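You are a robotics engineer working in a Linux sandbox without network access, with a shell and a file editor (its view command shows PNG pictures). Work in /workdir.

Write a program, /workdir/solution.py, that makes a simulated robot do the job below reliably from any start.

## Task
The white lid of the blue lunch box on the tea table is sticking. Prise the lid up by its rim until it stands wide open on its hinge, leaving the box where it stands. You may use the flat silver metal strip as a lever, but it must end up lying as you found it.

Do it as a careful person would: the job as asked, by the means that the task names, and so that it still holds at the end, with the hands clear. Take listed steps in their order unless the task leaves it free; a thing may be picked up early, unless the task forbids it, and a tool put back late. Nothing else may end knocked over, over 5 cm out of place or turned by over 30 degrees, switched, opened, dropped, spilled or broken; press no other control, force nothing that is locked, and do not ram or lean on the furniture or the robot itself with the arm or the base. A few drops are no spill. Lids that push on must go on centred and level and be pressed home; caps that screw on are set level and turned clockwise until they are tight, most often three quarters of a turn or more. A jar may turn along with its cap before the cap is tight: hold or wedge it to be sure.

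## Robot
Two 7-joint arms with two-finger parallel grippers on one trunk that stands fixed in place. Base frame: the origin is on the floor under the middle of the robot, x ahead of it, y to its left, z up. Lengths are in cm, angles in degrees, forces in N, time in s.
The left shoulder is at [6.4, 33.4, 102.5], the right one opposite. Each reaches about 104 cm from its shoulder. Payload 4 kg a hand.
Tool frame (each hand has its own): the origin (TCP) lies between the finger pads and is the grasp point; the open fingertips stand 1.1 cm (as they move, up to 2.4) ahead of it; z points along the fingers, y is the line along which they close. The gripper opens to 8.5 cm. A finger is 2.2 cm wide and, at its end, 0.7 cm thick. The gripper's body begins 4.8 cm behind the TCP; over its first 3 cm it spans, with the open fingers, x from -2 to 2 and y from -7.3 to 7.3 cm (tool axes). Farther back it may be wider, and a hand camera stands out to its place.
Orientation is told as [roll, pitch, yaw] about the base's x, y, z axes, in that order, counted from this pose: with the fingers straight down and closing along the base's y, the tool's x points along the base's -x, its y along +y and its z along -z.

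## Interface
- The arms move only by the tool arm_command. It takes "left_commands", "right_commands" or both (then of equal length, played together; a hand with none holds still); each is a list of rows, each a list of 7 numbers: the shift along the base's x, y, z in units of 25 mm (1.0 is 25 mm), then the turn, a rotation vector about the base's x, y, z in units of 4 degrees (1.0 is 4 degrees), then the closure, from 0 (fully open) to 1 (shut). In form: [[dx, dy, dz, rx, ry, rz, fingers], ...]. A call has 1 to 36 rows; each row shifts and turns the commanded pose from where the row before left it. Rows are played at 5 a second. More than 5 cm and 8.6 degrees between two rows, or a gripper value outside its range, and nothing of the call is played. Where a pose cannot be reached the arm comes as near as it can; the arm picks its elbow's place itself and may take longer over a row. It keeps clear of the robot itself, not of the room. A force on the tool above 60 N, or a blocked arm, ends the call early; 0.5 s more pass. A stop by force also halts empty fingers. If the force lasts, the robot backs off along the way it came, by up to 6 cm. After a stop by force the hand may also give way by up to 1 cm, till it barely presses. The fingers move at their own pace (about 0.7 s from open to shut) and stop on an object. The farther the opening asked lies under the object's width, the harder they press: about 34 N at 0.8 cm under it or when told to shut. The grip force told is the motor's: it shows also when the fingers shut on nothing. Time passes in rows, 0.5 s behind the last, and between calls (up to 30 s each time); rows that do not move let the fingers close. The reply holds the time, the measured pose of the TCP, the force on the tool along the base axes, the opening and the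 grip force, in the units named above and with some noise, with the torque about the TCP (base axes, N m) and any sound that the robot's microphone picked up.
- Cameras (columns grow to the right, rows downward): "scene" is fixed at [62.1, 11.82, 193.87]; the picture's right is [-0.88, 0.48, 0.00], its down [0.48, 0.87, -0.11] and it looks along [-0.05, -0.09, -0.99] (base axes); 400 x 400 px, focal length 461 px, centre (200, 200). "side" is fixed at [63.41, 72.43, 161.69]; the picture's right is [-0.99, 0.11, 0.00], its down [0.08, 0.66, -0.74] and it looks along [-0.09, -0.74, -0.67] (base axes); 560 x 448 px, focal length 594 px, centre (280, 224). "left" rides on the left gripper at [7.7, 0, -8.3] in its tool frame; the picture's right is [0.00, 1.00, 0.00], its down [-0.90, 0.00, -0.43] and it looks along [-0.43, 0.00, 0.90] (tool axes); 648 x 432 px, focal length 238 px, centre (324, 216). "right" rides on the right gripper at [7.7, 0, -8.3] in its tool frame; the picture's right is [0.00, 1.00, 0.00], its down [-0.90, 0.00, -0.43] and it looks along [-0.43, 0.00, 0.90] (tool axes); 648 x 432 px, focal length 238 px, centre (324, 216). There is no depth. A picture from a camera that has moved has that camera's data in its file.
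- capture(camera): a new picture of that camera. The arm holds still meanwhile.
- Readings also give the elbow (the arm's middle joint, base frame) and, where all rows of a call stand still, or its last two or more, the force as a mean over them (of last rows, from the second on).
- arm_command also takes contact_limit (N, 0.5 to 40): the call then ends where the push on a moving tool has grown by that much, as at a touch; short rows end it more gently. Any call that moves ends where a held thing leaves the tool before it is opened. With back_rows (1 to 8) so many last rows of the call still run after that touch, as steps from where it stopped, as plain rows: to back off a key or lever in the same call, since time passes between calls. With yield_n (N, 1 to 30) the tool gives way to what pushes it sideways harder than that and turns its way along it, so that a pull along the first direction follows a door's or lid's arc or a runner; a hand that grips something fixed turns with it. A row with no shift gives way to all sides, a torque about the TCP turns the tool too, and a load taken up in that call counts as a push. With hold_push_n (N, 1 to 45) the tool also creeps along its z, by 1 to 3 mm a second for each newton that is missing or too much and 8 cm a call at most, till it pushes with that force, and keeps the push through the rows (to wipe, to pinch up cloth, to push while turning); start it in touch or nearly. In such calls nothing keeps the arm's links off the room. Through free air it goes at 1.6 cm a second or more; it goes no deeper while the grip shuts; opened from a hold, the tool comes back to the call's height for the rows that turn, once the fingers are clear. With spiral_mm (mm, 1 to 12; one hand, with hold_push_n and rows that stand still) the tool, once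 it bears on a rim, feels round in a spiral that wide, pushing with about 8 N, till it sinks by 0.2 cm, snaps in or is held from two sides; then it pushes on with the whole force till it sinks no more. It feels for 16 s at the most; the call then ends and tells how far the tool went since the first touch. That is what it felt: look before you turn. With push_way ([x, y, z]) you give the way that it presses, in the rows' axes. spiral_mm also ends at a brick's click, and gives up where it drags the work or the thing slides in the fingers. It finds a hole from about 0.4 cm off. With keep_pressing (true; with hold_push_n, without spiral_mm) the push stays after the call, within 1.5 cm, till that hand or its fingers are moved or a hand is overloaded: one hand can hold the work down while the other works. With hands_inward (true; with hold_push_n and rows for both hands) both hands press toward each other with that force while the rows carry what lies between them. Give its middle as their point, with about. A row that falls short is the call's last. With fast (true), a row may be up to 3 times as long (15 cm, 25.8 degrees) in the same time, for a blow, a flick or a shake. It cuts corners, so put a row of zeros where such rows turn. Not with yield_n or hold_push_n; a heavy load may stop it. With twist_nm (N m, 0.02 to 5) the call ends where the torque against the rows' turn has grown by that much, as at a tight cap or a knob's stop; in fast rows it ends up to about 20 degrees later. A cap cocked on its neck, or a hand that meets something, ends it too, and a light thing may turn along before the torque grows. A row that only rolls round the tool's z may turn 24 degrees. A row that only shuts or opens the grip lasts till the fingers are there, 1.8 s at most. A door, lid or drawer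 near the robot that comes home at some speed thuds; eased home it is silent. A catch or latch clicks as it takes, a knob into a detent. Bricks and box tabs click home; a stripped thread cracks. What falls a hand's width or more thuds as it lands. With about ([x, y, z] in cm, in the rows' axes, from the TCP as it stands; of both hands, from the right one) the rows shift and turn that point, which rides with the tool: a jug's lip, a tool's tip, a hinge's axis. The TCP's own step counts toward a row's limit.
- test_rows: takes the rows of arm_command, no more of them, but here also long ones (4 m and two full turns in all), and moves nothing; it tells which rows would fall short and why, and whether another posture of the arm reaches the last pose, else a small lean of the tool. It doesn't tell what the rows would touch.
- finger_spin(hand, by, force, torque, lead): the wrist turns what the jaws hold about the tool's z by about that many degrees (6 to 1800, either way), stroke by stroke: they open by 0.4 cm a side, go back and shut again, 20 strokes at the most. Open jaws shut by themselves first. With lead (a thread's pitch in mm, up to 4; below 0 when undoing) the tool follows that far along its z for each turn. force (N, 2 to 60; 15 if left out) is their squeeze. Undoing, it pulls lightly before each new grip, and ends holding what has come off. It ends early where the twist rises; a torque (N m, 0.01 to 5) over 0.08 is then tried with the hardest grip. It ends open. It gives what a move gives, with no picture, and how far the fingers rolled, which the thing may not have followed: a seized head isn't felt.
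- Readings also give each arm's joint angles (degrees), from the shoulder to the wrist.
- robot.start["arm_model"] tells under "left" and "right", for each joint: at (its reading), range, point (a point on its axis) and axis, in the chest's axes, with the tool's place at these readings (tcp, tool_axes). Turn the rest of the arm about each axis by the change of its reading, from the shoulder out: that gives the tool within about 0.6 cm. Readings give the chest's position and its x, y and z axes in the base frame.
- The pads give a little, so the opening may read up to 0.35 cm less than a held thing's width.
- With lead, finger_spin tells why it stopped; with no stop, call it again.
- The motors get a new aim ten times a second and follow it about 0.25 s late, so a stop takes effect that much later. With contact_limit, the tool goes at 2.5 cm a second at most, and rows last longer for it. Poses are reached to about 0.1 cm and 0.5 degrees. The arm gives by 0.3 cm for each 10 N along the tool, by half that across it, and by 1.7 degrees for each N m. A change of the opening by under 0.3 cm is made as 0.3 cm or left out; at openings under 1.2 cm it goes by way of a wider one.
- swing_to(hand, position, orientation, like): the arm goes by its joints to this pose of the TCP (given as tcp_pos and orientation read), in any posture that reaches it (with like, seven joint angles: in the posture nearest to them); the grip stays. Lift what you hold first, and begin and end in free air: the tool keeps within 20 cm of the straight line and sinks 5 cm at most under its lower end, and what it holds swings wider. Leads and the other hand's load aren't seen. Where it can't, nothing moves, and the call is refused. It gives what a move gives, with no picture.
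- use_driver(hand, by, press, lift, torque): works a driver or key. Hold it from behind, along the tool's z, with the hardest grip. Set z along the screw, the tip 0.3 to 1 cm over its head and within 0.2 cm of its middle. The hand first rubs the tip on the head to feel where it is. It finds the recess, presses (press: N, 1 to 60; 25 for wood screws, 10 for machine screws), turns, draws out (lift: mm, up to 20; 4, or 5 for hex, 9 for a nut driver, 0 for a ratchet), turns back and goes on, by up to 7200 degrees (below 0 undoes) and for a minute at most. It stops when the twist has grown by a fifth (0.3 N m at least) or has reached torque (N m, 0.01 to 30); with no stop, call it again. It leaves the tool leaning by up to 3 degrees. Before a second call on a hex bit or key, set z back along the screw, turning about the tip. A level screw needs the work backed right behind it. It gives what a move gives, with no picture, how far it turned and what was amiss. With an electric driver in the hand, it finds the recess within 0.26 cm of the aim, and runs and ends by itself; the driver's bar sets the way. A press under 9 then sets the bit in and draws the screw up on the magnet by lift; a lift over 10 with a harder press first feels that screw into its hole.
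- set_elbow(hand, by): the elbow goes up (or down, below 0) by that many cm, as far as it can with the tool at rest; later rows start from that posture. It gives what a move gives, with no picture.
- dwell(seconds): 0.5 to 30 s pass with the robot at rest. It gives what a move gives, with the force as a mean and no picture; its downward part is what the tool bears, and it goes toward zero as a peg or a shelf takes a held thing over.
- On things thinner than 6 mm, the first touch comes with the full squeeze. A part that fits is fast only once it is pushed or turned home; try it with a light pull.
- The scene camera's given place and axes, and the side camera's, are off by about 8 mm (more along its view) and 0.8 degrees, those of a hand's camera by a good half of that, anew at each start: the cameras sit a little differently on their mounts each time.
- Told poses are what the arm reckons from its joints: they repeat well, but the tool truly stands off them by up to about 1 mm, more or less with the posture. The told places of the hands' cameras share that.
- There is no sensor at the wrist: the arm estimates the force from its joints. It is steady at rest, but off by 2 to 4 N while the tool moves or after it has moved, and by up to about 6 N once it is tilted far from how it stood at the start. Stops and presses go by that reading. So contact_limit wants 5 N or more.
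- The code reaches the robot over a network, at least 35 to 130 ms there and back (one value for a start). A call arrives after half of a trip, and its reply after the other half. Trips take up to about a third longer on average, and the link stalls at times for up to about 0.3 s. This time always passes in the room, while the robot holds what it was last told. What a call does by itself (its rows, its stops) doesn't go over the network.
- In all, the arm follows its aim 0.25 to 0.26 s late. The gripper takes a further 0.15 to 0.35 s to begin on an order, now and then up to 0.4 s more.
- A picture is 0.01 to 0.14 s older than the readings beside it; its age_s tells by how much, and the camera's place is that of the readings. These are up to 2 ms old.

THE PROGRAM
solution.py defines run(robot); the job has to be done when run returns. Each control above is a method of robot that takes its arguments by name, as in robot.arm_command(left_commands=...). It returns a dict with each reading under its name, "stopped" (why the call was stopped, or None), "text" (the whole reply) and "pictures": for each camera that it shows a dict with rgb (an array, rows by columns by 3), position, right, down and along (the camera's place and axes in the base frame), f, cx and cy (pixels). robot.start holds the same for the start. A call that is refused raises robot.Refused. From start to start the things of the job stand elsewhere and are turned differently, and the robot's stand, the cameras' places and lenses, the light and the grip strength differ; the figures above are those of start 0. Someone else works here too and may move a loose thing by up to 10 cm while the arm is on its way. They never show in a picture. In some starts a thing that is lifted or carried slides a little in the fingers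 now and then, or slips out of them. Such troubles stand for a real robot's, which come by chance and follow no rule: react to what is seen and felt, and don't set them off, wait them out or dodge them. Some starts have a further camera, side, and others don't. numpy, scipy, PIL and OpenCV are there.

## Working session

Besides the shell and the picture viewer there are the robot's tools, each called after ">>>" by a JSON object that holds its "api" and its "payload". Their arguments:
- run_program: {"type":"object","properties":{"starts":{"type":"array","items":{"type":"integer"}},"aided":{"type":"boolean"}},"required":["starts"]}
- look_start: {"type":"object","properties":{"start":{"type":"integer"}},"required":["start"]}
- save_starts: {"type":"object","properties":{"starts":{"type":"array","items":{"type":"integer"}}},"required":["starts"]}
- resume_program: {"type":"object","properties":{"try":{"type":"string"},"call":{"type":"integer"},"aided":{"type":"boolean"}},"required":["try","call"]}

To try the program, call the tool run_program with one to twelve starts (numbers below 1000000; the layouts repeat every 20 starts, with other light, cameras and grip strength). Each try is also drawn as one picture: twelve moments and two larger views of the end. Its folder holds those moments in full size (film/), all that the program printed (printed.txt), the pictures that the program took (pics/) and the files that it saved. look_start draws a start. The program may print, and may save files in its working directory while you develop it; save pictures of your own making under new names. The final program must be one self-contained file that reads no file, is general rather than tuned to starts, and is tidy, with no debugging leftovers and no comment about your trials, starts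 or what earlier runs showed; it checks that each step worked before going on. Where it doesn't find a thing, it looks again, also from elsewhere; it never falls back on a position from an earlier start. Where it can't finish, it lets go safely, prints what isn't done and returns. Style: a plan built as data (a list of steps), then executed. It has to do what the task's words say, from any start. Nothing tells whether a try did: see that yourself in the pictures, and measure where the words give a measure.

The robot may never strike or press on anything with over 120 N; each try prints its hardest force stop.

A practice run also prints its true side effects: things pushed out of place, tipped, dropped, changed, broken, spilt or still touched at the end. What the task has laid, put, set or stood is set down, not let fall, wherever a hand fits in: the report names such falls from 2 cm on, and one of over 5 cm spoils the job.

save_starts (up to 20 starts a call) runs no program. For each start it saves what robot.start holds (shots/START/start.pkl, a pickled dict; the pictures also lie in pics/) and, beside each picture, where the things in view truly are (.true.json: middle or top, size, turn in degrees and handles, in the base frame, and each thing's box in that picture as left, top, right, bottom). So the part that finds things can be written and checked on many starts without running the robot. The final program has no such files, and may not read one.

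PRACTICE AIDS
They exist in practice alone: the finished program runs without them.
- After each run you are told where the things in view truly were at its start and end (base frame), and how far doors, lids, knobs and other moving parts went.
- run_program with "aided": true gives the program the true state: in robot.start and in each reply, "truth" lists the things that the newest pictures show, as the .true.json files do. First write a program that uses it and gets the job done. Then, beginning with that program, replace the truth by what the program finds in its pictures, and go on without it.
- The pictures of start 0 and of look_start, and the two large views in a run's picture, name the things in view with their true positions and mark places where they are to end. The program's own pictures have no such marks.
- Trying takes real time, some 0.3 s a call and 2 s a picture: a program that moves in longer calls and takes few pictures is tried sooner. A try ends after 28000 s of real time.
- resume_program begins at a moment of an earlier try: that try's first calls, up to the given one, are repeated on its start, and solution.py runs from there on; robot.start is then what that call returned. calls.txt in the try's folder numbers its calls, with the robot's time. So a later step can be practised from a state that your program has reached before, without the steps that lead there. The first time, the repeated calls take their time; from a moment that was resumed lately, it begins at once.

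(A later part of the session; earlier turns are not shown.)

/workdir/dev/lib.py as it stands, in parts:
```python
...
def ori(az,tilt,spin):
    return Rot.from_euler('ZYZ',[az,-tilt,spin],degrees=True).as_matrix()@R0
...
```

View /workdir/dev/a.png

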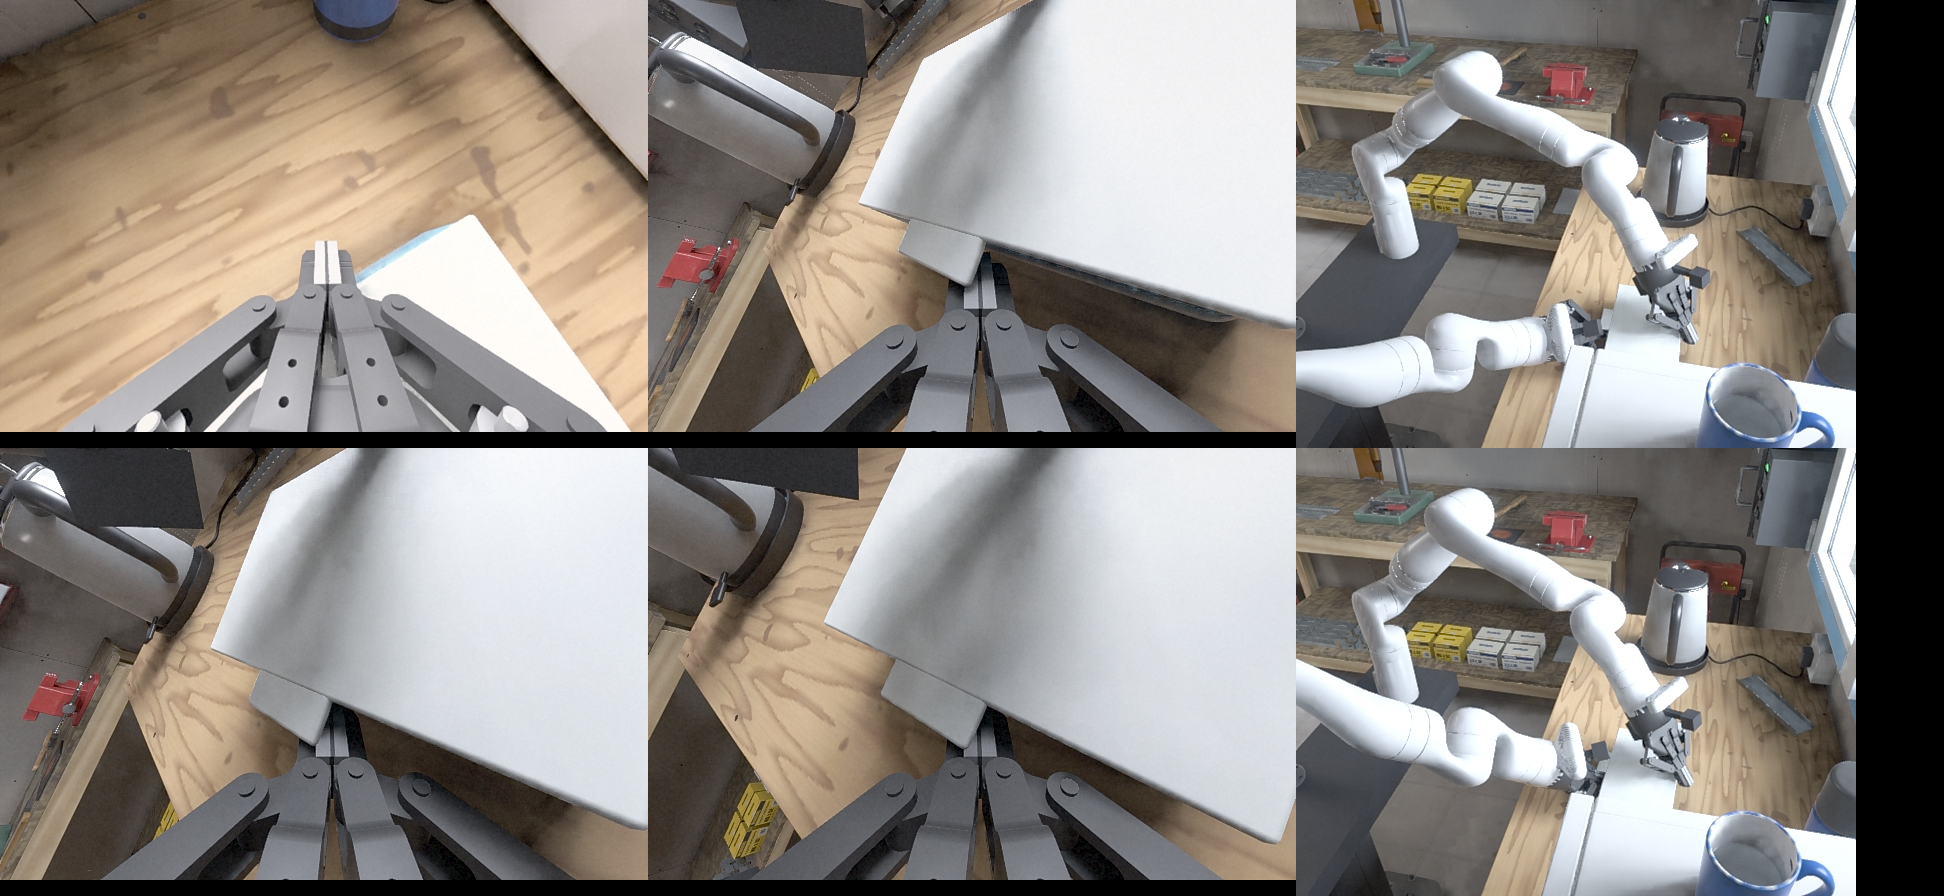

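```bash
cd /workdir; ls; ls dev runs; cat dev/lib.py; cat dev/e13.py
```

```text
dev
pics
runs
shots
solution.py
start0
dev:
a.png
e1.py
e10.py
e11.py
e12.py
e13.py
e2.py
e3.py
e4.py
e5.py
e6.py
e7.py
e8.py
e9.py
geo.py
gm.py
grip.png
last.sh
lib.py
m1.py
m_scene0.png
m_scene1.png
m_side0.png
m_side1.png
mont.py
summ.py

runs:
002_start0
003_start0
004_start0
005_start0
006_start0
007_start0
008_start0
009_start0
010_start0
011_start0
012_start0
013_start0
014_start0
015_start0
016_start0
016_start12
016_start14
016_start15
016_start2
016_start20
016_start28
016_start34
016_start4
016_start8
017_start12
import numpy as np
from scipy.spatial.transform import Rotation as Rot
R0=np.diag([-1.,1,-1])
def Rof(o): return Rot.from_euler('xyz',o,degrees=True).as_matrix()@R0
def oof(R): return Rot.from_matrix(R@R0.T).as_euler('xyz',degrees=True)
class B:
    def __init__(s,robot):
        s.robot=robot; s.r=robot.start; s.truth={}; s.upd(s.r)
    def upd(s,r):
        for t in r.get('truth',[]) or []: s.truth[t['name']]=t
        if 'left_tcp_pos' in r: s.r=r
    def pose(s,h): return np.array(s.r[h+'_tcp_pos']),Rof(s.r[h+'_orientation'])
    def show(s,h,tag=''):
        r=s.r
        extra=[l for l in r['text'].split('\n') if not l.startswith(('t:','left_','right_','chest','left joints','right joints'))]
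        print(tag,'t',r['t'],h,r[h+'_tcp_pos'],r[h+'_orientation'],'F',r[h+'_ft_force'],'gap',r[h+'_finger_gap'],'J',r[h+'_joint angles'],r['stopped'],extra)
    def rows(s,h,p,R,g,step=3,ast=7):
        p0,Ra=s.pose(h)
        rv=Rot.from_matrix(R@Ra.T).as_rotvec(degrees=True); d=np.array(p)-p0
        n=int(max(1,np.ceil(np.linalg.norm(d)/step),np.ceil(np.linalg.norm(rv)/ast)))
        return [[*map(float,d/n/2.5),*map(float,rv/n/4),g]]*n
    def move(s,h,p,R,g=0,step=3,ast=7,tag='',still=0,**kw):
        rows=s.rows(h,p,R,g,step,ast)+[[0,0,0,0,0,0,g]]*still
        for i in range(0,len(rows),36):
            r=s.robot.arm_command(**{h+'_commands':rows[i:i+36]},**kw); s.upd(r)
            if r['stopped']: break
        s.show(h,tag); return r
    def cap(s,c):
        r=s.robot.capture(camera=c); s.upd(r); return r
    def tr(s):
        l=s.truth.get('lunch box lid'); b=s.truth.get('lunch box')
        print('   TRUTH lid',l and (l['now'],l['pivot'],l['axis']),'box',b and (b['centre'],b['yaw'],b['tilt']))
def ori(az,tilt,spin):
    return Rot.from_euler('ZYZ',[az,-tilt,spin],degrees=True).as_matrix()@R0
def path(b,goals,step=3,ast=7,tag='',still=0,**kw):
    """goals: {hand:([(p,R),...],g)}"""
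    allrows={}
    n=len(next(iter(goals.values()))[0])
    cur={h:b.pose(h) for h in goals}
    for h in goals: allrows[h]=[]
    for i in range(n):
        seg={}
        for h,(ps,g) in goals.items():
            p,R=ps[i]; p0,Ra=cur[h]
            seg[h]=(np.array(p)-p0,Rot.from_matrix(R@Ra.T).as_rotvec(degrees=True)); cur[h]=(np.array(p,float),R)
        m=int(max(1,*[np.ceil(np.linalg.norm(d)/step) for d,_ in seg.values()],*[np.ceil(np.linalg.norm(v)/ast) for _,v in seg.values()]))
        for h,(d,v) in seg.items(): allrows[h]+=[[*map(float,d/m/2.5),*map(float,v/m/4),goals[h][1]]]*m
    for h in goals: allrows[h]+=[[0,0,0,0,0,0,goals[h][1]]]*still
    N=len(next(iter(allrows.values())))
    for i in range(0,N,36):
        r=b.robot.arm_command(**{h+'_commands':allrows[h][i:i+36] for h in goals},**kw); b.upd(r)
        if r['stopped']: break
    for h in goals: b.show(h,tag)
    return r
def finger_pts(R,gap=0,side=0):
    """points on the fingers' ends, relative to the TCP"""
    ahead=np.interp(gap,[0,2,4,6,8.5],[2.4,2.35,2.15,1.8,1.1])
    ys={0:[-gap/2-.7,gap/2+.7],1:[gap/2,gap/2+.7],-1:[-gap/2-.7,-gap/2]}[side]
    P=np.array([[x,y,ahead-d] for x in(-1.1,1.1) for y in ys for d in np.linspace(0,3.7,75)])
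    return P@R.T
def both(b,dl,dr,gl,gr,n=1,still=3,tag='',**kw):
    L=[[*map(float,np.array(dl)/n/2.5),0,0,0,gl]]*n+[[0,0,0,0,0,0,gl]]*still
    R=[[*map(float,np.array(dr)/n/2.5),0,0,0,gr]]*n+[[0,0,0,0,0,0,gr]]*still
    r=b.robot.arm_command(left_commands=L,right_commands=R,**kw); b.upd(r)
    print(tag,'L',r['left_tcp_pos'],r['left_ft_force'],'R',r['right_tcp_pos'],r['right_ft_force'],r['right_finger_gap'],r['right_grip_force'],r['stopped'],[l for l in r['text'].split('\n') if not l.startswith(('t:','left','right','chest'))])
    return r
def Ry(a): return Rot.from_euler('y',a,degrees=True).as_matrix()
def Rx(a): return Rot.from_euler('x',a,degrees=True).as_matrix()
def tip_pts(R):
    d=np.linspace(0,3.5,141)
    P=[[x,y,z-t] for (ax,ay,z) in ((1.1,.25,2.4),(.7,.7,2.2)) for x in(-ax,ax) for y in(-ay,ay) for t in d]
    return np.array(P)@R.T
def run(robot):
    b=B(robot)
    lid=b.truth['lunch box lid']; pv=np.array(lid['pivot']); O=np.array([pv[0]-12.6,pv[1],88.])
    RL=ori(-30,37,180); RR=ori(52,61,135)
    Yc=-0.7
    P=tip_pts(RL); zt=91.7-P[:,2].min()
    Q=P[P[:,2]+zt<93.3]; k=Q[Q[:,0].argmin()]
    PL=np.array([pv[0]+0.1-k[0],pv[1]+Yc-k[1],zt])
    P=tip_pts(RR); k=P[P[:,0].argmax()]
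    S=P-k+[0,Yc,0]; U=S[(S[:,0]>-1.8)&(S[:,1]>-2.5)]; c=U[U[:,2].argmax()]
    h=5-0.2-c[2]; print('wall pt',k,'h',h,'tab contact',c)
    PR=O+[-0.2,Yc,h]-k
    ab=c-[0,Yc,0]+k
    path(b,{'left':([([42,24,116],ori(0,15,90)),([50,22,112],ori(-20,40,179)),(PL+[0.8,0,8],RL)],1),'right':([([42,-20,116],ori(0,15,-90)),([48,-16,112],ori(10,40,-179)),(PR+[-5,0,8],RR)],1)})
    path(b,{'left':([(PL+[0.8,0,0],RL)],1),'right':([(PR+[-4,0,0],RR)],1)})
    path(b,{'left':([(PL,RL)],1),'right':([(PR,RR)],1)},step=1,still=3)
    b.cap('left');b.cap('right');b.cap('side');b.tr()
    for i in range(5):
        r=both(b,[-0.5,0,-0.15],[0.5,0,0],1,1,n=2,tag='sq')
        b.cap('right');b.tr()
        if r['stopped']: return
    for i in range(10):
        r=robot.arm_command(right_commands=[[0,0,0.06/2.5,-1/4,0,0,1]]*2+[[0,0,0,0,0,0,1]]*3,about=[float(v) for v in ab]); b.upd(r)
        print(i,'L',r['left_tcp_pos'],r['left_ft_force'],'R',r['right_tcp_pos'],r['right_ft_force'],r['right_wrist_torque'],r['stopped'],[l for l in r['text'].split('\n') if not l.startswith(('t:','left','right','chest'))])
        b.cap('right');b.tr()
        if b.truth['lunch box lid']['now']>1 or r['stopped']: break
    b.cap('left');b.cap('side')
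```

```bash
cd /workdir; cat runs/017_start12/printed.txt; cat shots/0/pics/*scene*.true.json | head -80
```

```text
wall pt [ 2.22395545  1.29601524 -0.63786099] h 3.036346376322158 tab contact [-1.78848473 -2.41489016  1.76365362]
 t 9.1 left [81.86, 0.02, 102.34] [-0.2, 37.2, 149.8] F [2.2, 1.0, -3.1] gap 0.0 J [22.7, 51.1, 3.5, 42.3, -10.2, 50.1, 12.7] None []
 t 9.1 right [60.29, -1.1, 99.67] [-51.6, 38.2, 167.9] F [2.5, 0.5, -0.3] gap 0.0 J [-25.1, 47.0, -64.9, 112.7, -22.7, -12.8, 22.8] None []
 t 11.1 left [82.05, 0.16, 94.5] [0.3, 37.1, 150.1] F [0.1, 0.0, -1.4] gap 0.0 J [21.8, 53.8, 1.7, 51.1, -11.0, 38.8, 15.1] None []
 t 11.1 right [61.35, -0.92, 91.66] [-52.4, 38.2, 167.9] F [1.7, 1.7, 1.0] gap 0.0 J [-23.4, 61.0, -63.4, 113.8, -13.5, -21.8, 25.2] None []
 t 13.9 left [81.22, 0.26, 94.16] [0.0, 36.7, 149.9] F [1.9, 0.9, 0.1] gap 0.0 J [22.2, 52.8, 1.8, 53.6, -10.7, 37.6, 14.9] None []
 t 13.9 right [65.41, -1.07, 91.7] [-51.6, 38.2, 167.9] F [0.4, 1.2, -0.3] gap 0.0 J [-21.7, 60.7, -60.5, 106.3, -14.2, -15.5, 25.5] None []
   TRUTH lid (-0.0, [80.4, 1.0, 92.8], [0.0, 1.0, 0.0]) box ([74.0, 1.0, 90.4], -90.0, 0)
sq L [81.05, 0.51, 94.15] [7.5, 0.3, -0.3] R [65.51, -0.88, 91.7] [-5.6, 1.1, 0.5] 0.0 35.1 None []
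   TRUTH lid (-0.0, [80.3, 1.2, 92.9], [0.0, 1.0, 0.0]) box ([73.9, 1.2, 90.4], -90.0, 0)
sq L [80.97, 0.66, 94.37] [13.1, 0.4, -1.0] R [65.53, -0.63, 91.69] [-11.0, -0.4, 2.2] 0.0 34.4 None []
   TRUTH lid (-0.0, [80.3, 1.4, 93.0], [0.01, 1.0, 0.0]) box ([73.9, 1.4, 90.5], -90.0, 1)
sq L [80.89, 0.87, 94.48] [21.2, 1.4, 2.0] R [65.54, -0.43, 91.67] [-18.4, 0.1, 3.2] 0.0 34.9 None []
   TRUTH lid (-0.0, [80.3, 1.6, 93.1], [0.01, 1.0, 0.0]) box ([73.9, 1.6, 90.5], -90.0, 1)
sq L [80.76, 1.05, 94.68] [28.2, 0.3, 3.9] R [65.49, -0.28, 91.65] [-26.4, -2.7, 4.1] 0.0 34.5 None []
   TRUTH lid (-0.0, [80.2, 1.7, 93.3], [0.01, 1.0, 0.0]) box ([73.9, 1.8, 90.6], -90.0, 2)
sq L [80.63, 1.26, 94.93] [33.6, -0.1, 4.3] R [65.48, -0.07, 91.62] [-30.1, -2.1, 5.8] 0.0 34.4 None []
   TRUTH lid (0.0, [80.1, 1.9, 93.5], [0.01, 1.0, 0.0]) box ([73.8, 2.0, 90.7], -90.0, 3)
0 L [80.6, 1.24, 94.9] [32.9, -0.4, 4.7] R [65.42, -0.02, 91.62] [-28.6, -2.4, 4.1] [0.08, 0.24, 0.63] None []
   TRUTH lid (0.0, [80.0, 1.9, 93.5], [0.01, 1.0, 0.0]) box ([73.8, 2.0, 90.7], -91.0, 3)
1 L [80.55, 1.17, 94.84] [32.3, -0.9, 4.4] R [65.39, 0.03, 91.63] [-29.7, 0.8, 2.6] [0.08, 0.0, 0.23] None []
   TRUTH lid (0.0, [80.0, 1.9, 93.5], [0.02, 1.0, 0.0]) box ([73.7, 2.0, 90.7], -91.0, 3)
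2 L [80.48, 1.14, 94.72] [31.4, -0.4, 4.5] R [65.31, 0.1, 91.63] [-28.1, 2.2, 3.4] [0.09, 0.01, 0.2] None []
   TRUTH lid (0.0, [79.9, 1.8, 93.3], [0.03, 1.0, 0.0]) box ([73.6, 2.0, 90.6], -92.0, 2)
3 L [80.37, 0.99, 94.62] [30.4, -0.4, 3.7] R [65.18, 0.15, 91.61] [-24.5, 2.1, 1.5] [0.17, 0.25, 0.53] None []
   TRUTH lid (0.0, [79.8, 1.7, 93.2], [0.04, 1.0, 0.0]) box ([73.5, 2.0, 90.6], -92.0, 2)
4 L [80.37, 1.0, 94.59] [30.8, -0.8, 3.3] R [65.17, 0.13, 91.58] [-26.5, 2.7, 1.9] [0.08, -0.03, 0.23] None []
   TRUTH lid (0.0, [79.9, 1.7, 93.2], [0.04, 1.0, 0.0]) box ([73.5, 2.0, 90.6], -92.0, 1)
5 L [80.3, 0.96, 94.51] [29.4, -1.2, 2.7] R [65.08, 0.1, 91.57] [-25.5, 3.4, 0.3] [0.13, 0.14, 0.4] None []
   TRUTH lid (0.0, [79.8, 1.6, 93.1], [0.05, 1.0, 0.0]) box ([73.4, 1.9, 90.5], -93.0, 1)
6 L [80.24, 0.95, 94.46] [27.2, -0.6, 2.4] R [65.02, 0.05, 91.58] [-23.7, 3.2, -1.3] [0.28, 0.16, 0.46] None []
   TRUTH lid (0.0, [79.7, 1.6, 93.0], [0.05, 1.0, 0.0]) box ([73.3, 1.9, 90.5], -93.0, 1)
7 L [80.28, 0.97, 94.5] [3.4, 0.9, -0.8] R [64.87, 0.06, 91.55] [0.8, 0.4, 0.6] [-0.07, 0.43, 0.22] stopped in row 5 (right hand): the arm was blocked; the commanded pose is now the measured one ['stops so far: 1', 'stopped in row 5 (right hand): the arm was blocked; the commanded pose is now the measured one']
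   TRUTH lid (-0.0, [79.7, 1.7, 92.8], [0.05, 1.0, 0.0]) box ([73.3, 2.0, 90.4], -93.0, 0)
{"time_s": 0.0, "things": [{"name": "lunch box lid", "centre": [68.8, 6.0, 93.2], "handles": [[61.8, 6.0, 93.2]], "moves": "turns", "axis": [0.0, 1.0, 0.0], "pivot": [75.4, 6.0, 92.8], "now": -0.0, "shut_open": [0.0, 120.0], "box": [113, 184, 204, 288]}, {"name": "short track offcut", "centre": [84.9, 15.3, 88.6], "size": [20.0, 4.8, 1.2], "yaw": 84.0, "tilt": 0, "foot_top_z": [88.0, 89.2], "box": [91, 261, 144, 353]}, {"name": "microwave door", "centre": [62.6, -36.4, 102.1], "handles": [[57.4, -50.9, 102.1]], "moves": "turns", "axis": [0.0, 0.0, -1.0], "pivot": [61.2, -19.2, 101.5], "now": 0.0, "shut_open": [0.0, 100.0], "box": [55, 0, 139, 130]}]}
```

```bash
cd /workdir; head -c 1500 runs/017_start12/calls.txt; echo; grep -l blocked runs/*/printed.txt; grep -h -B2 blocked runs/01[0-6]*/printed.txt | cut -c1-260 | head -50; cat dev/e4.py; python3 -c "
import pickle;s=pickle.load(open('shots/0/start.pkl','rb'));print(s.keys());import pprint;pprint.pprint(s['arm_model'])"
```

```text
1 7.8 s arm_command
2 9.1 s arm_command
3 11.1 s arm_command
4 13.9 s arm_command
5 14.0 s capture
6 14.0 s capture
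7 14.1 s capture
8 15.7 s arm_command
9 15.7 s capture
10 17.2 s arm_command
11 17.3 s capture
12 18.8 s arm_command
13 18.9 s capture
14 20.4 s arm_command
15 20.5 s capture
16 22.0 s arm_command
17 22.1 s capture
18 23.6 s arm_command
19 23.6 s capture
20 25.2 s arm_command
21 25.2 s capture
22 26.8 s arm_command
23 26.8 s capture
24 28.4 s arm_command
25 28.4 s capture
26 30.0 s arm_command
27 30.0 s capture
28 31.6 s arm_command
29 31.6 s capture
30 33.2 s arm_command
31 33.2 s capture
32 35.3 s arm_command
33 35.3 s capture
34 35.4 s capture
35 35.4 s capture

runs/014_start0/printed.txt
runs/017_start12/printed.txt
3 L [66.74, 2.04, 93.08] [-6.8, 37.4, 12.0] R [60.67, -8.5, 92.77] [-0.8, 1.0, -8.1] 0.0 27.2 None []
   TRUTH lid (0.1, [76.7, -9.5, 92.8], [0.0, 1.0, 0.0]) box ([70.2, -9.5, 90.6], -90.0, 2)
4 L [67.09, 2.12, 92.85] [0.7, 0.6, 0.4] R [60.66, -8.72, 93.43] [-1.7, 1.7, 2.3] 0.0 27.4 stopped in row 4 (left hand): the arm was blocked (hand on something outside); the commanded pose is now the measured one ['stops so far: 1', 'stopped in row 4 (left han
def run(robot):
    b=B(robot)
    lid=b.truth['lunch box lid']; pv=np.array(lid['pivot'])
    g=1
    RL=ori(-40,40,180); RR=ori(0,63,-90)
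    P=finger_pts(RL); zt=91.3-P[:,2].min()
    Q=P[P[:,2]+zt<93.35]; k=Q[Q[:,0].argmin()]
    PL=np.array([pv[0]-0.1-k[0],pv[1]-k[1],zt]); print('PL',PL,k)
    k=RR@np.array([0,0.7,2.4]); k2=RR@np.array([0,-0.7,2.4]); k=k if k[0]>k2[0] else k2; print('k',k)
    PR=np.array([pv[0]-12.6,pv[1],91.6])-k
    path(b,{'left':([([42,24,114],ori(0,15,90)),([50,22,110],ori(-20,40,179))],1),'right':([([42,-20,114],ori(0,15,-45)),([48,-16,112],ori(10,40,-90))],g)})
    path(b,{'left':([(PL+[0.8,0,8],RL)],1),'right':([(PR+[-4,0,8],RR)],g)})
    path(b,{'left':([(PL+[0.8,0,0],RL)],1),'right':([(PR+[-4,0,0],RR)],g)})
    path(b,{'left':([(PL+[0.1,0,0],RL)],1),'right':([(PR+[-0.3,0,0],RR)],g)},step=1,still=3)
    b.cap('left'); b.cap('side'); b.cap('right'); b.tr()
    F0=np.array(b.r['right_ft_force'])
    for i in range(10):
        r=robot.arm_command(right_commands=[[0.25/2.5,0,-0.05/2.5,0,0,0,g]]+[[0,0,0,0,0,0,g]]*3,left_commands=[[-0.25/2.5,0,0,0,0,0,1]]+[[0,0,0,0,0,0,1]]*3); b.upd(r); b.show('left'); b.show('right')
        b.cap('side'); b.tr()
        if (F0-r['right_ft_force'])[0]>25: break
    b.cap('left'); b.cap('right')
    for i in range(8):
        p,R=b.pose('right'); k=R@RR.T@(RR@np.array([0,0,2.4]))+[0.3,0,0.6]
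        r=robot.arm_command(right_commands=[[0,0,0,0,1.5/4,0,g]]*2+[[0,0,0,0,0,0,g]]*3,about=[float(v) for v in k]); b.upd(r); b.show('left'); b.show('right'); print(r['right_wrist_torque'])
        b.cap('right'); b.tr()
    b.cap('left'); b.cap('side')
dict_keys(['stopped', 'text', 't', 'left_tcp_pos', 'left_orientation', 'left_ft_force', 'left_wrist_torque', 'left_finger_gap', 'left_grip_force', 'left_joint angles', 'left_elbow', 'right_tcp_pos', 'right_orientation', 'right_ft_force', 'right_wrist_torque', 'right_finger_gap', 'right_grip_force', 'right_joint angles', 'right_elbow', 'chest position', 'chest axes', 'pictures', 'arm_model'])
{'left': {'at': [42.29, -2.95, 14.87, 78.8, 0.73, 104.0, 152.79],
          'axis': [[0.0, 0.0, -1.0],
                   [0.6728, 0.7398, 0.0],
                   [-0.0381, 0.0346, 0.9987],
                   [0.4608, 0.8874, -0.0132],
                   [0.8624, -0.4442, 0.2427],
                   [0.4581, 0.8889, -0.0008],
                   [0.0005, -0.0011, -1.0]],
          'point': [[6.0, 33.0, -12.84],
                    [6.36, 33.4, 0.0],
                    [5.99, 34.6, 21.01],
                    [4.9, 34.76, 42.03],
                    [22.58, 24.94, 47.1],
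                    [31.71, 20.21, 49.67],
                    [31.71, 20.18, 32.92]],
          'range': [[-175.0, 175.0],
                    [-126.0, 126.0],
                    [-175.0, 175.0],
                    [2.0, 145.0],
                    [-175.0, 175.0],
                    [-117.0, 117.0],
                    [-175.0, 175.0]],
          'slides': [False, False, False, False, False, False, False],
          'tcp': [31.71, 20.16, 18.72],
          'tool_axes': [[-1.0, 0.001, -0.0005],
                        [0.001, 1.0, -0.0011],
                        [0.0005, -0.0011, -1.0]]},
 'right': {'at': [30.84, 6.79, -3.85, 69.6, 0.49, 103.57, 145.47],
           'axis': [[0.0, 0.0, 1.0],
                    [-0.5127, 0.8586, 0.0],
                    [-0.1015, -0.0606, -0.993],
                    [-0.5687, 0.8225, 0.0079],
                    [-0.8004, -0.5512, -0.2356],
                    [-0.5671, 0.8237, -0.0004],
                    [-0.001, -0.0002, 1.0]],
           'point': [[6.0, -33.0, -12.84],
                     [6.28, -33.46, 0.0],
                     [8.74, -32.73, 20.89],
                     [10.51, -30.93, 41.79],
                     [26.83, -18.92, 46.7],
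                     [35.3, -13.07, 49.2],
                     [35.31, -13.05, 32.45]],
           'range': [[-175.0, 175.0],
                     [-126.0, 126.0],
                     [-175.0, 175.0],
                     [2.0, 145.0],
                     [-175.0, 175.0],
                     [-117.0, 117.0],
                     [-175.0, 175.0]],
           'slides': [False, False, False, False, False, False, False],
           'tcp': [35.32, -13.05, 18.25],
           'tool_axes': [[-1.0, -0.0004, -0.001],
                         [-0.0004, 1.0, 0.0002],
                         [0.001, 0.0002, -1.0]]}}
```

```bash
cd /workdir; cat >> dev/lib.py <<'EOF'
def jac(model,q):
    """joint axes/points and tcp (chest axes) at readings q"""
    ax=np.array(model['axis'],float); pt=np.array(model['point'],float); tcp=np.array(model['tcp'],float)
    for i in range(7):
        M=Rot.from_rotvec(ax[i]/np.linalg.norm(ax[i])*np.radians(q[i]-model['at'][i])).as_matrix()
        ax[i+1:]=ax[i+1:]@M.T; pt[i+1:]=(pt[i+1:]-pt[i])@M.T+pt[i]; tcp=M@(tcp-pt[i])+pt[i]
    return np.cross(ax,tcp-pt).T,ax.T,tcp
EOF
cat > dev/fitk.py <<'EOF'
exec(open('dev/lib.py').read())
import pickle
from scipy.optimize import nnls
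m=pickle.load(open('shots/12/start.pkl','rb'))['arm_model']
D=[('left',[22.2, 52.8, 1.8, 53.6, -10.7, 37.6, 14.9],[31.7,-1,4.2],[1.91,1.0,1.52],ori(-30,37,180)),
('right',[-21.7, 60.7, -60.5, 106.3, -14.2, -15.5, 25.5],[-30.5,-3.3,6.1],[-2.43,1.0,-0.08],ori(52,61,135))]
A=[];y=[]
for h,q,F,d,R in D:
    J,Jr,t=jac(m[h],q); F=np.array(F); print(h,t+[0,0,102.46],'tau',J.T@F/100)
    z=R[:,2]
    A.append(np.c_[J[:,:4]@J[:,:4].T@F/100,J[:,4:]@J[:,4:].T@F/100,F*0.015+z*(z@F)*0.015]); y.append(d)
A=np.vstack(A);y=np.concatenate(y)
x,r=nnls(A,y);print(1/x[:2],x[2],A@x,y)
x,r=nnls(A[:,:2],y);print(1/x[:2],A[:,:2]@x,y)
EOF
python3 dev/fitk.py
```

```text
left [81.24509911  0.25442817 94.21571699] tau [-9.62789528e+00 -5.89669909e+00  6.65504319e+00 -1.19572311e+01
  1.52984856e+00 -8.64009668e+00 -1.64207950e-03]
right [65.4412858  -1.10961685 91.64328625] tau [ 7.76500443e+00  2.83901655e-01 -5.41069063e+00  1.46709107e+01
  2.16770897e-01  6.91964215e+00 -1.02695017e-04]
[773.93302342 638.50646085] 0.9271990885867988 [ 2.02678532  1.05182405  1.496551   -2.31648639  1.00829614 -0.04847661] [ 1.91  1.    1.52 -2.43  1.   -0.08]
[883.46695994 256.78776512] [ 1.86480797  0.9393464   1.76958378 -1.96980058  1.35344574 -0.39961263] [ 1.91  1.    1.52 -2.43  1.   -0.08]
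```

```bash
cd /workdir; ls runs/017_start12/pics | head -50; cat dev/geo.py dev/gm.py; cat runs/017_start12/pics/017_right.json | head -c 900
```

```text
000_left.json
000_left.png
000_right.json
000_right.png
000_scene.json
000_scene.png
000_side.json
000_side.png
007_left.json
007_left.png
008_right.json
008_right.png
009_side.json
009_side.png
011_right.json
011_right.png
013_right.json
013_right.png
015_right.json
015_right.png
018_right.json
018_right.png
020_right.json
020_right.png
022_right.json
022_right.png
024_right.json
024_right.png
027_right.json
027_right.png
029_right.json
029_right.png
031_right.json
031_right.png
033_right.json
033_right.png
036_right.json
036_right.png
038_right.json
038_right.png
039_left.json
039_left.png
040_side.json
040_side.png
import json,numpy as np
def cam(f):
    d=json.load(open(f)); return {k:np.array(v) for k,v in d.items()}
def ray(c,u,v): return c['along']+c['right']*(u-c['cx'])/c['f']+c['down']*(v-c['cy'])/c['f']
def onz(c,u,v,z):
    d=ray(c,u,v); return c['position']+d*(z-c['position'][2])/d[2]
def proj(c,P):
    q=np.asarray(P,float)-c['position']; w=q@c['along']
    return np.stack([c['cx']+c['f']*(q@c['right'])/w,c['cy']+c['f']*(q@c['down'])/w],-1)
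import sys,glob
from PIL import Image
import numpy as np
d=sorted(glob.glob('/workdir/runs/*'))[-1] if not sys.argv[1].startswith('runs/') else sys.argv.pop(1)
fs=sys.argv[1:]
c=min(3,len(fs))
im=Image.new('RGB',(648*c,448*((len(fs)+c-1)//c)))
for i,f in enumerate(fs):
    a=np.asarray(Image.open(f'{d}/pics/{f}.png').convert('RGB'))/255.
    im.paste(Image.fromarray((a**0.65*255).astype('uint8')),((i%c)*648,(i//c)*448))
im.save('/workdir/dev/a.png')cat: runs/017_start12/pics/017_right.json: No such file or directory
```

```bash
cd /workdir; cat > dev/crop.py <<'EOF'
import sys,glob
from PIL import Image
import numpy as np
a=sys.argv[1:]
d=a.pop(0) if a[0].startswith('runs/') else sorted(glob.glob('/workdir/runs/*'))[-1]
box=tuple(map(int,a[0].split(','))); z=int(a[1]); fs=a[2:]
w,h=(box[2]-box[0])*z,(box[3]-box[1])*z
c=min(max(1,1900//w),len(fs))
im=Image.new('RGB',(w*c,h*((len(fs)+c-1)//c)))
for i,f in enumerate(fs):
    x=np.asarray(Image.open(f'{d}/pics/{f}.png').convert('RGB').crop(box).resize((w,h),Image.BICUBIC))/255.
    im.paste(Image.fromarray((x**0.65*255).astype('uint8')),((i%c)*w,(i//c)*h))
im.save('/workdir/dev/a.png')
EOF
python3 dev/crop.py 224,150,434,330 3 008_right 020_right 027_right 031_right 036_right 038_right
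```

```text
(no output)
```

View /workdir/dev/a.png

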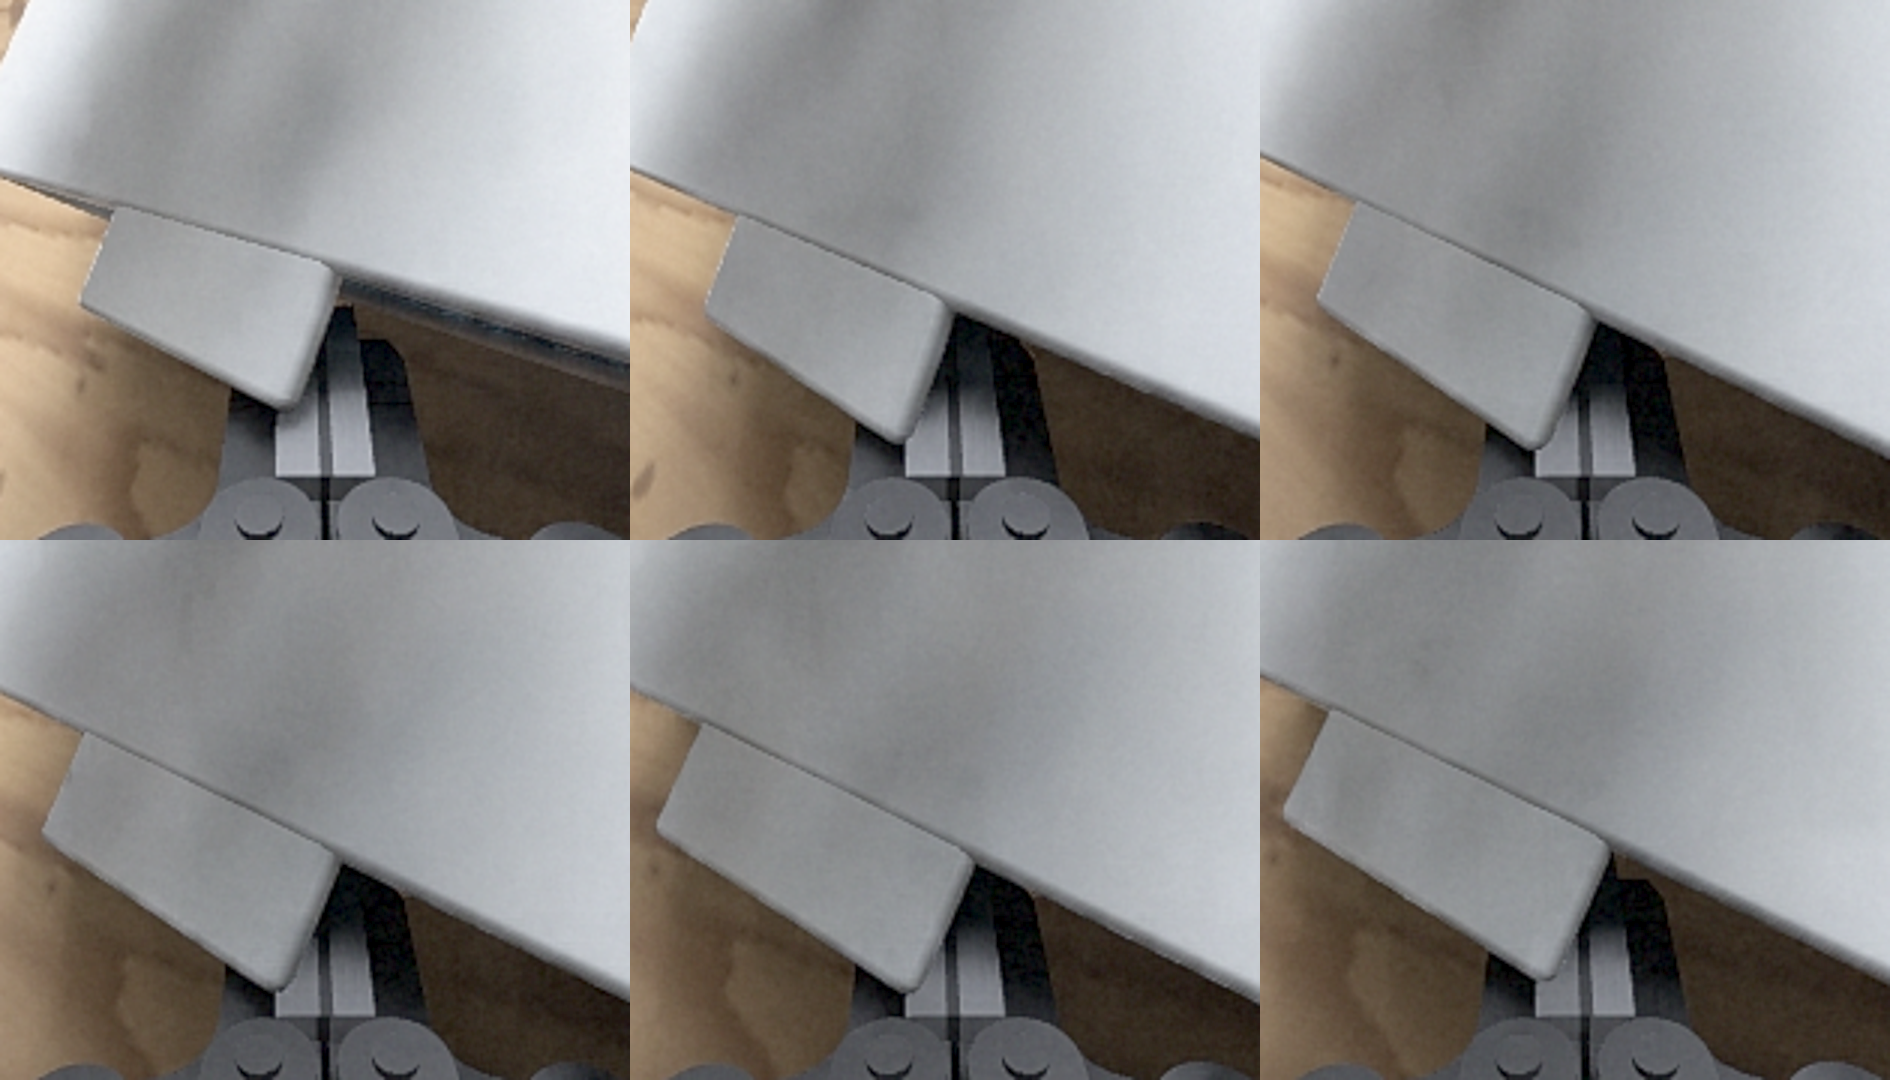

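View /workdir/dev/grip.png

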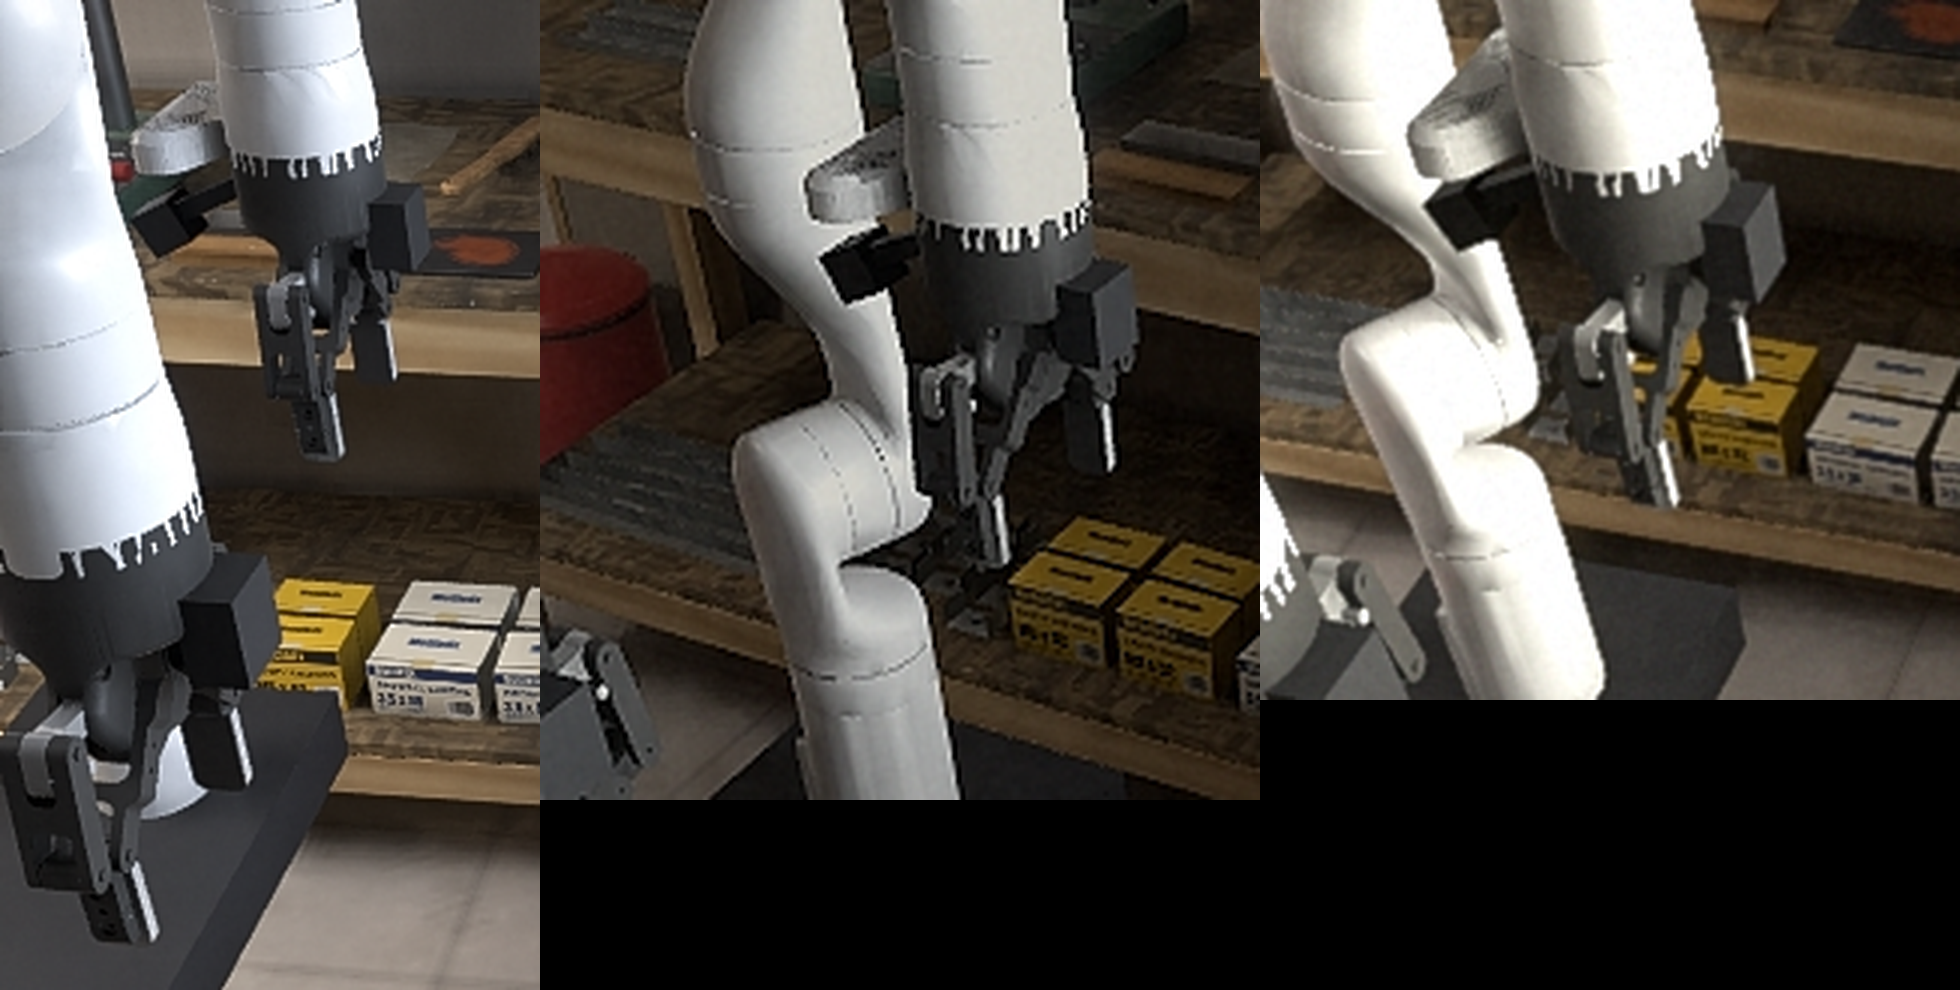

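```bash
cd /workdir; python3 - <<'EOF'
from PIL import Image
import numpy as np
a=Image.open('runs/017_start12/pics/009_side.png').convert('RGB'); print(a.size)
b=Image.open('runs/017_start12/pics/007_left.png').convert('RGB')
im=Image.new('RGB',(1120+648,896))
g=lambda i:Image.fromarray(((np.asarray(i)/255.)**.65*255).astype('uint8'))
im.paste(g(a.resize((1120,896),Image.BICUBIC)),(0,0)); im.paste(g(b),(1120,0)); im.save('dev/b.png')
EOF
```

```text
(560, 448)
```

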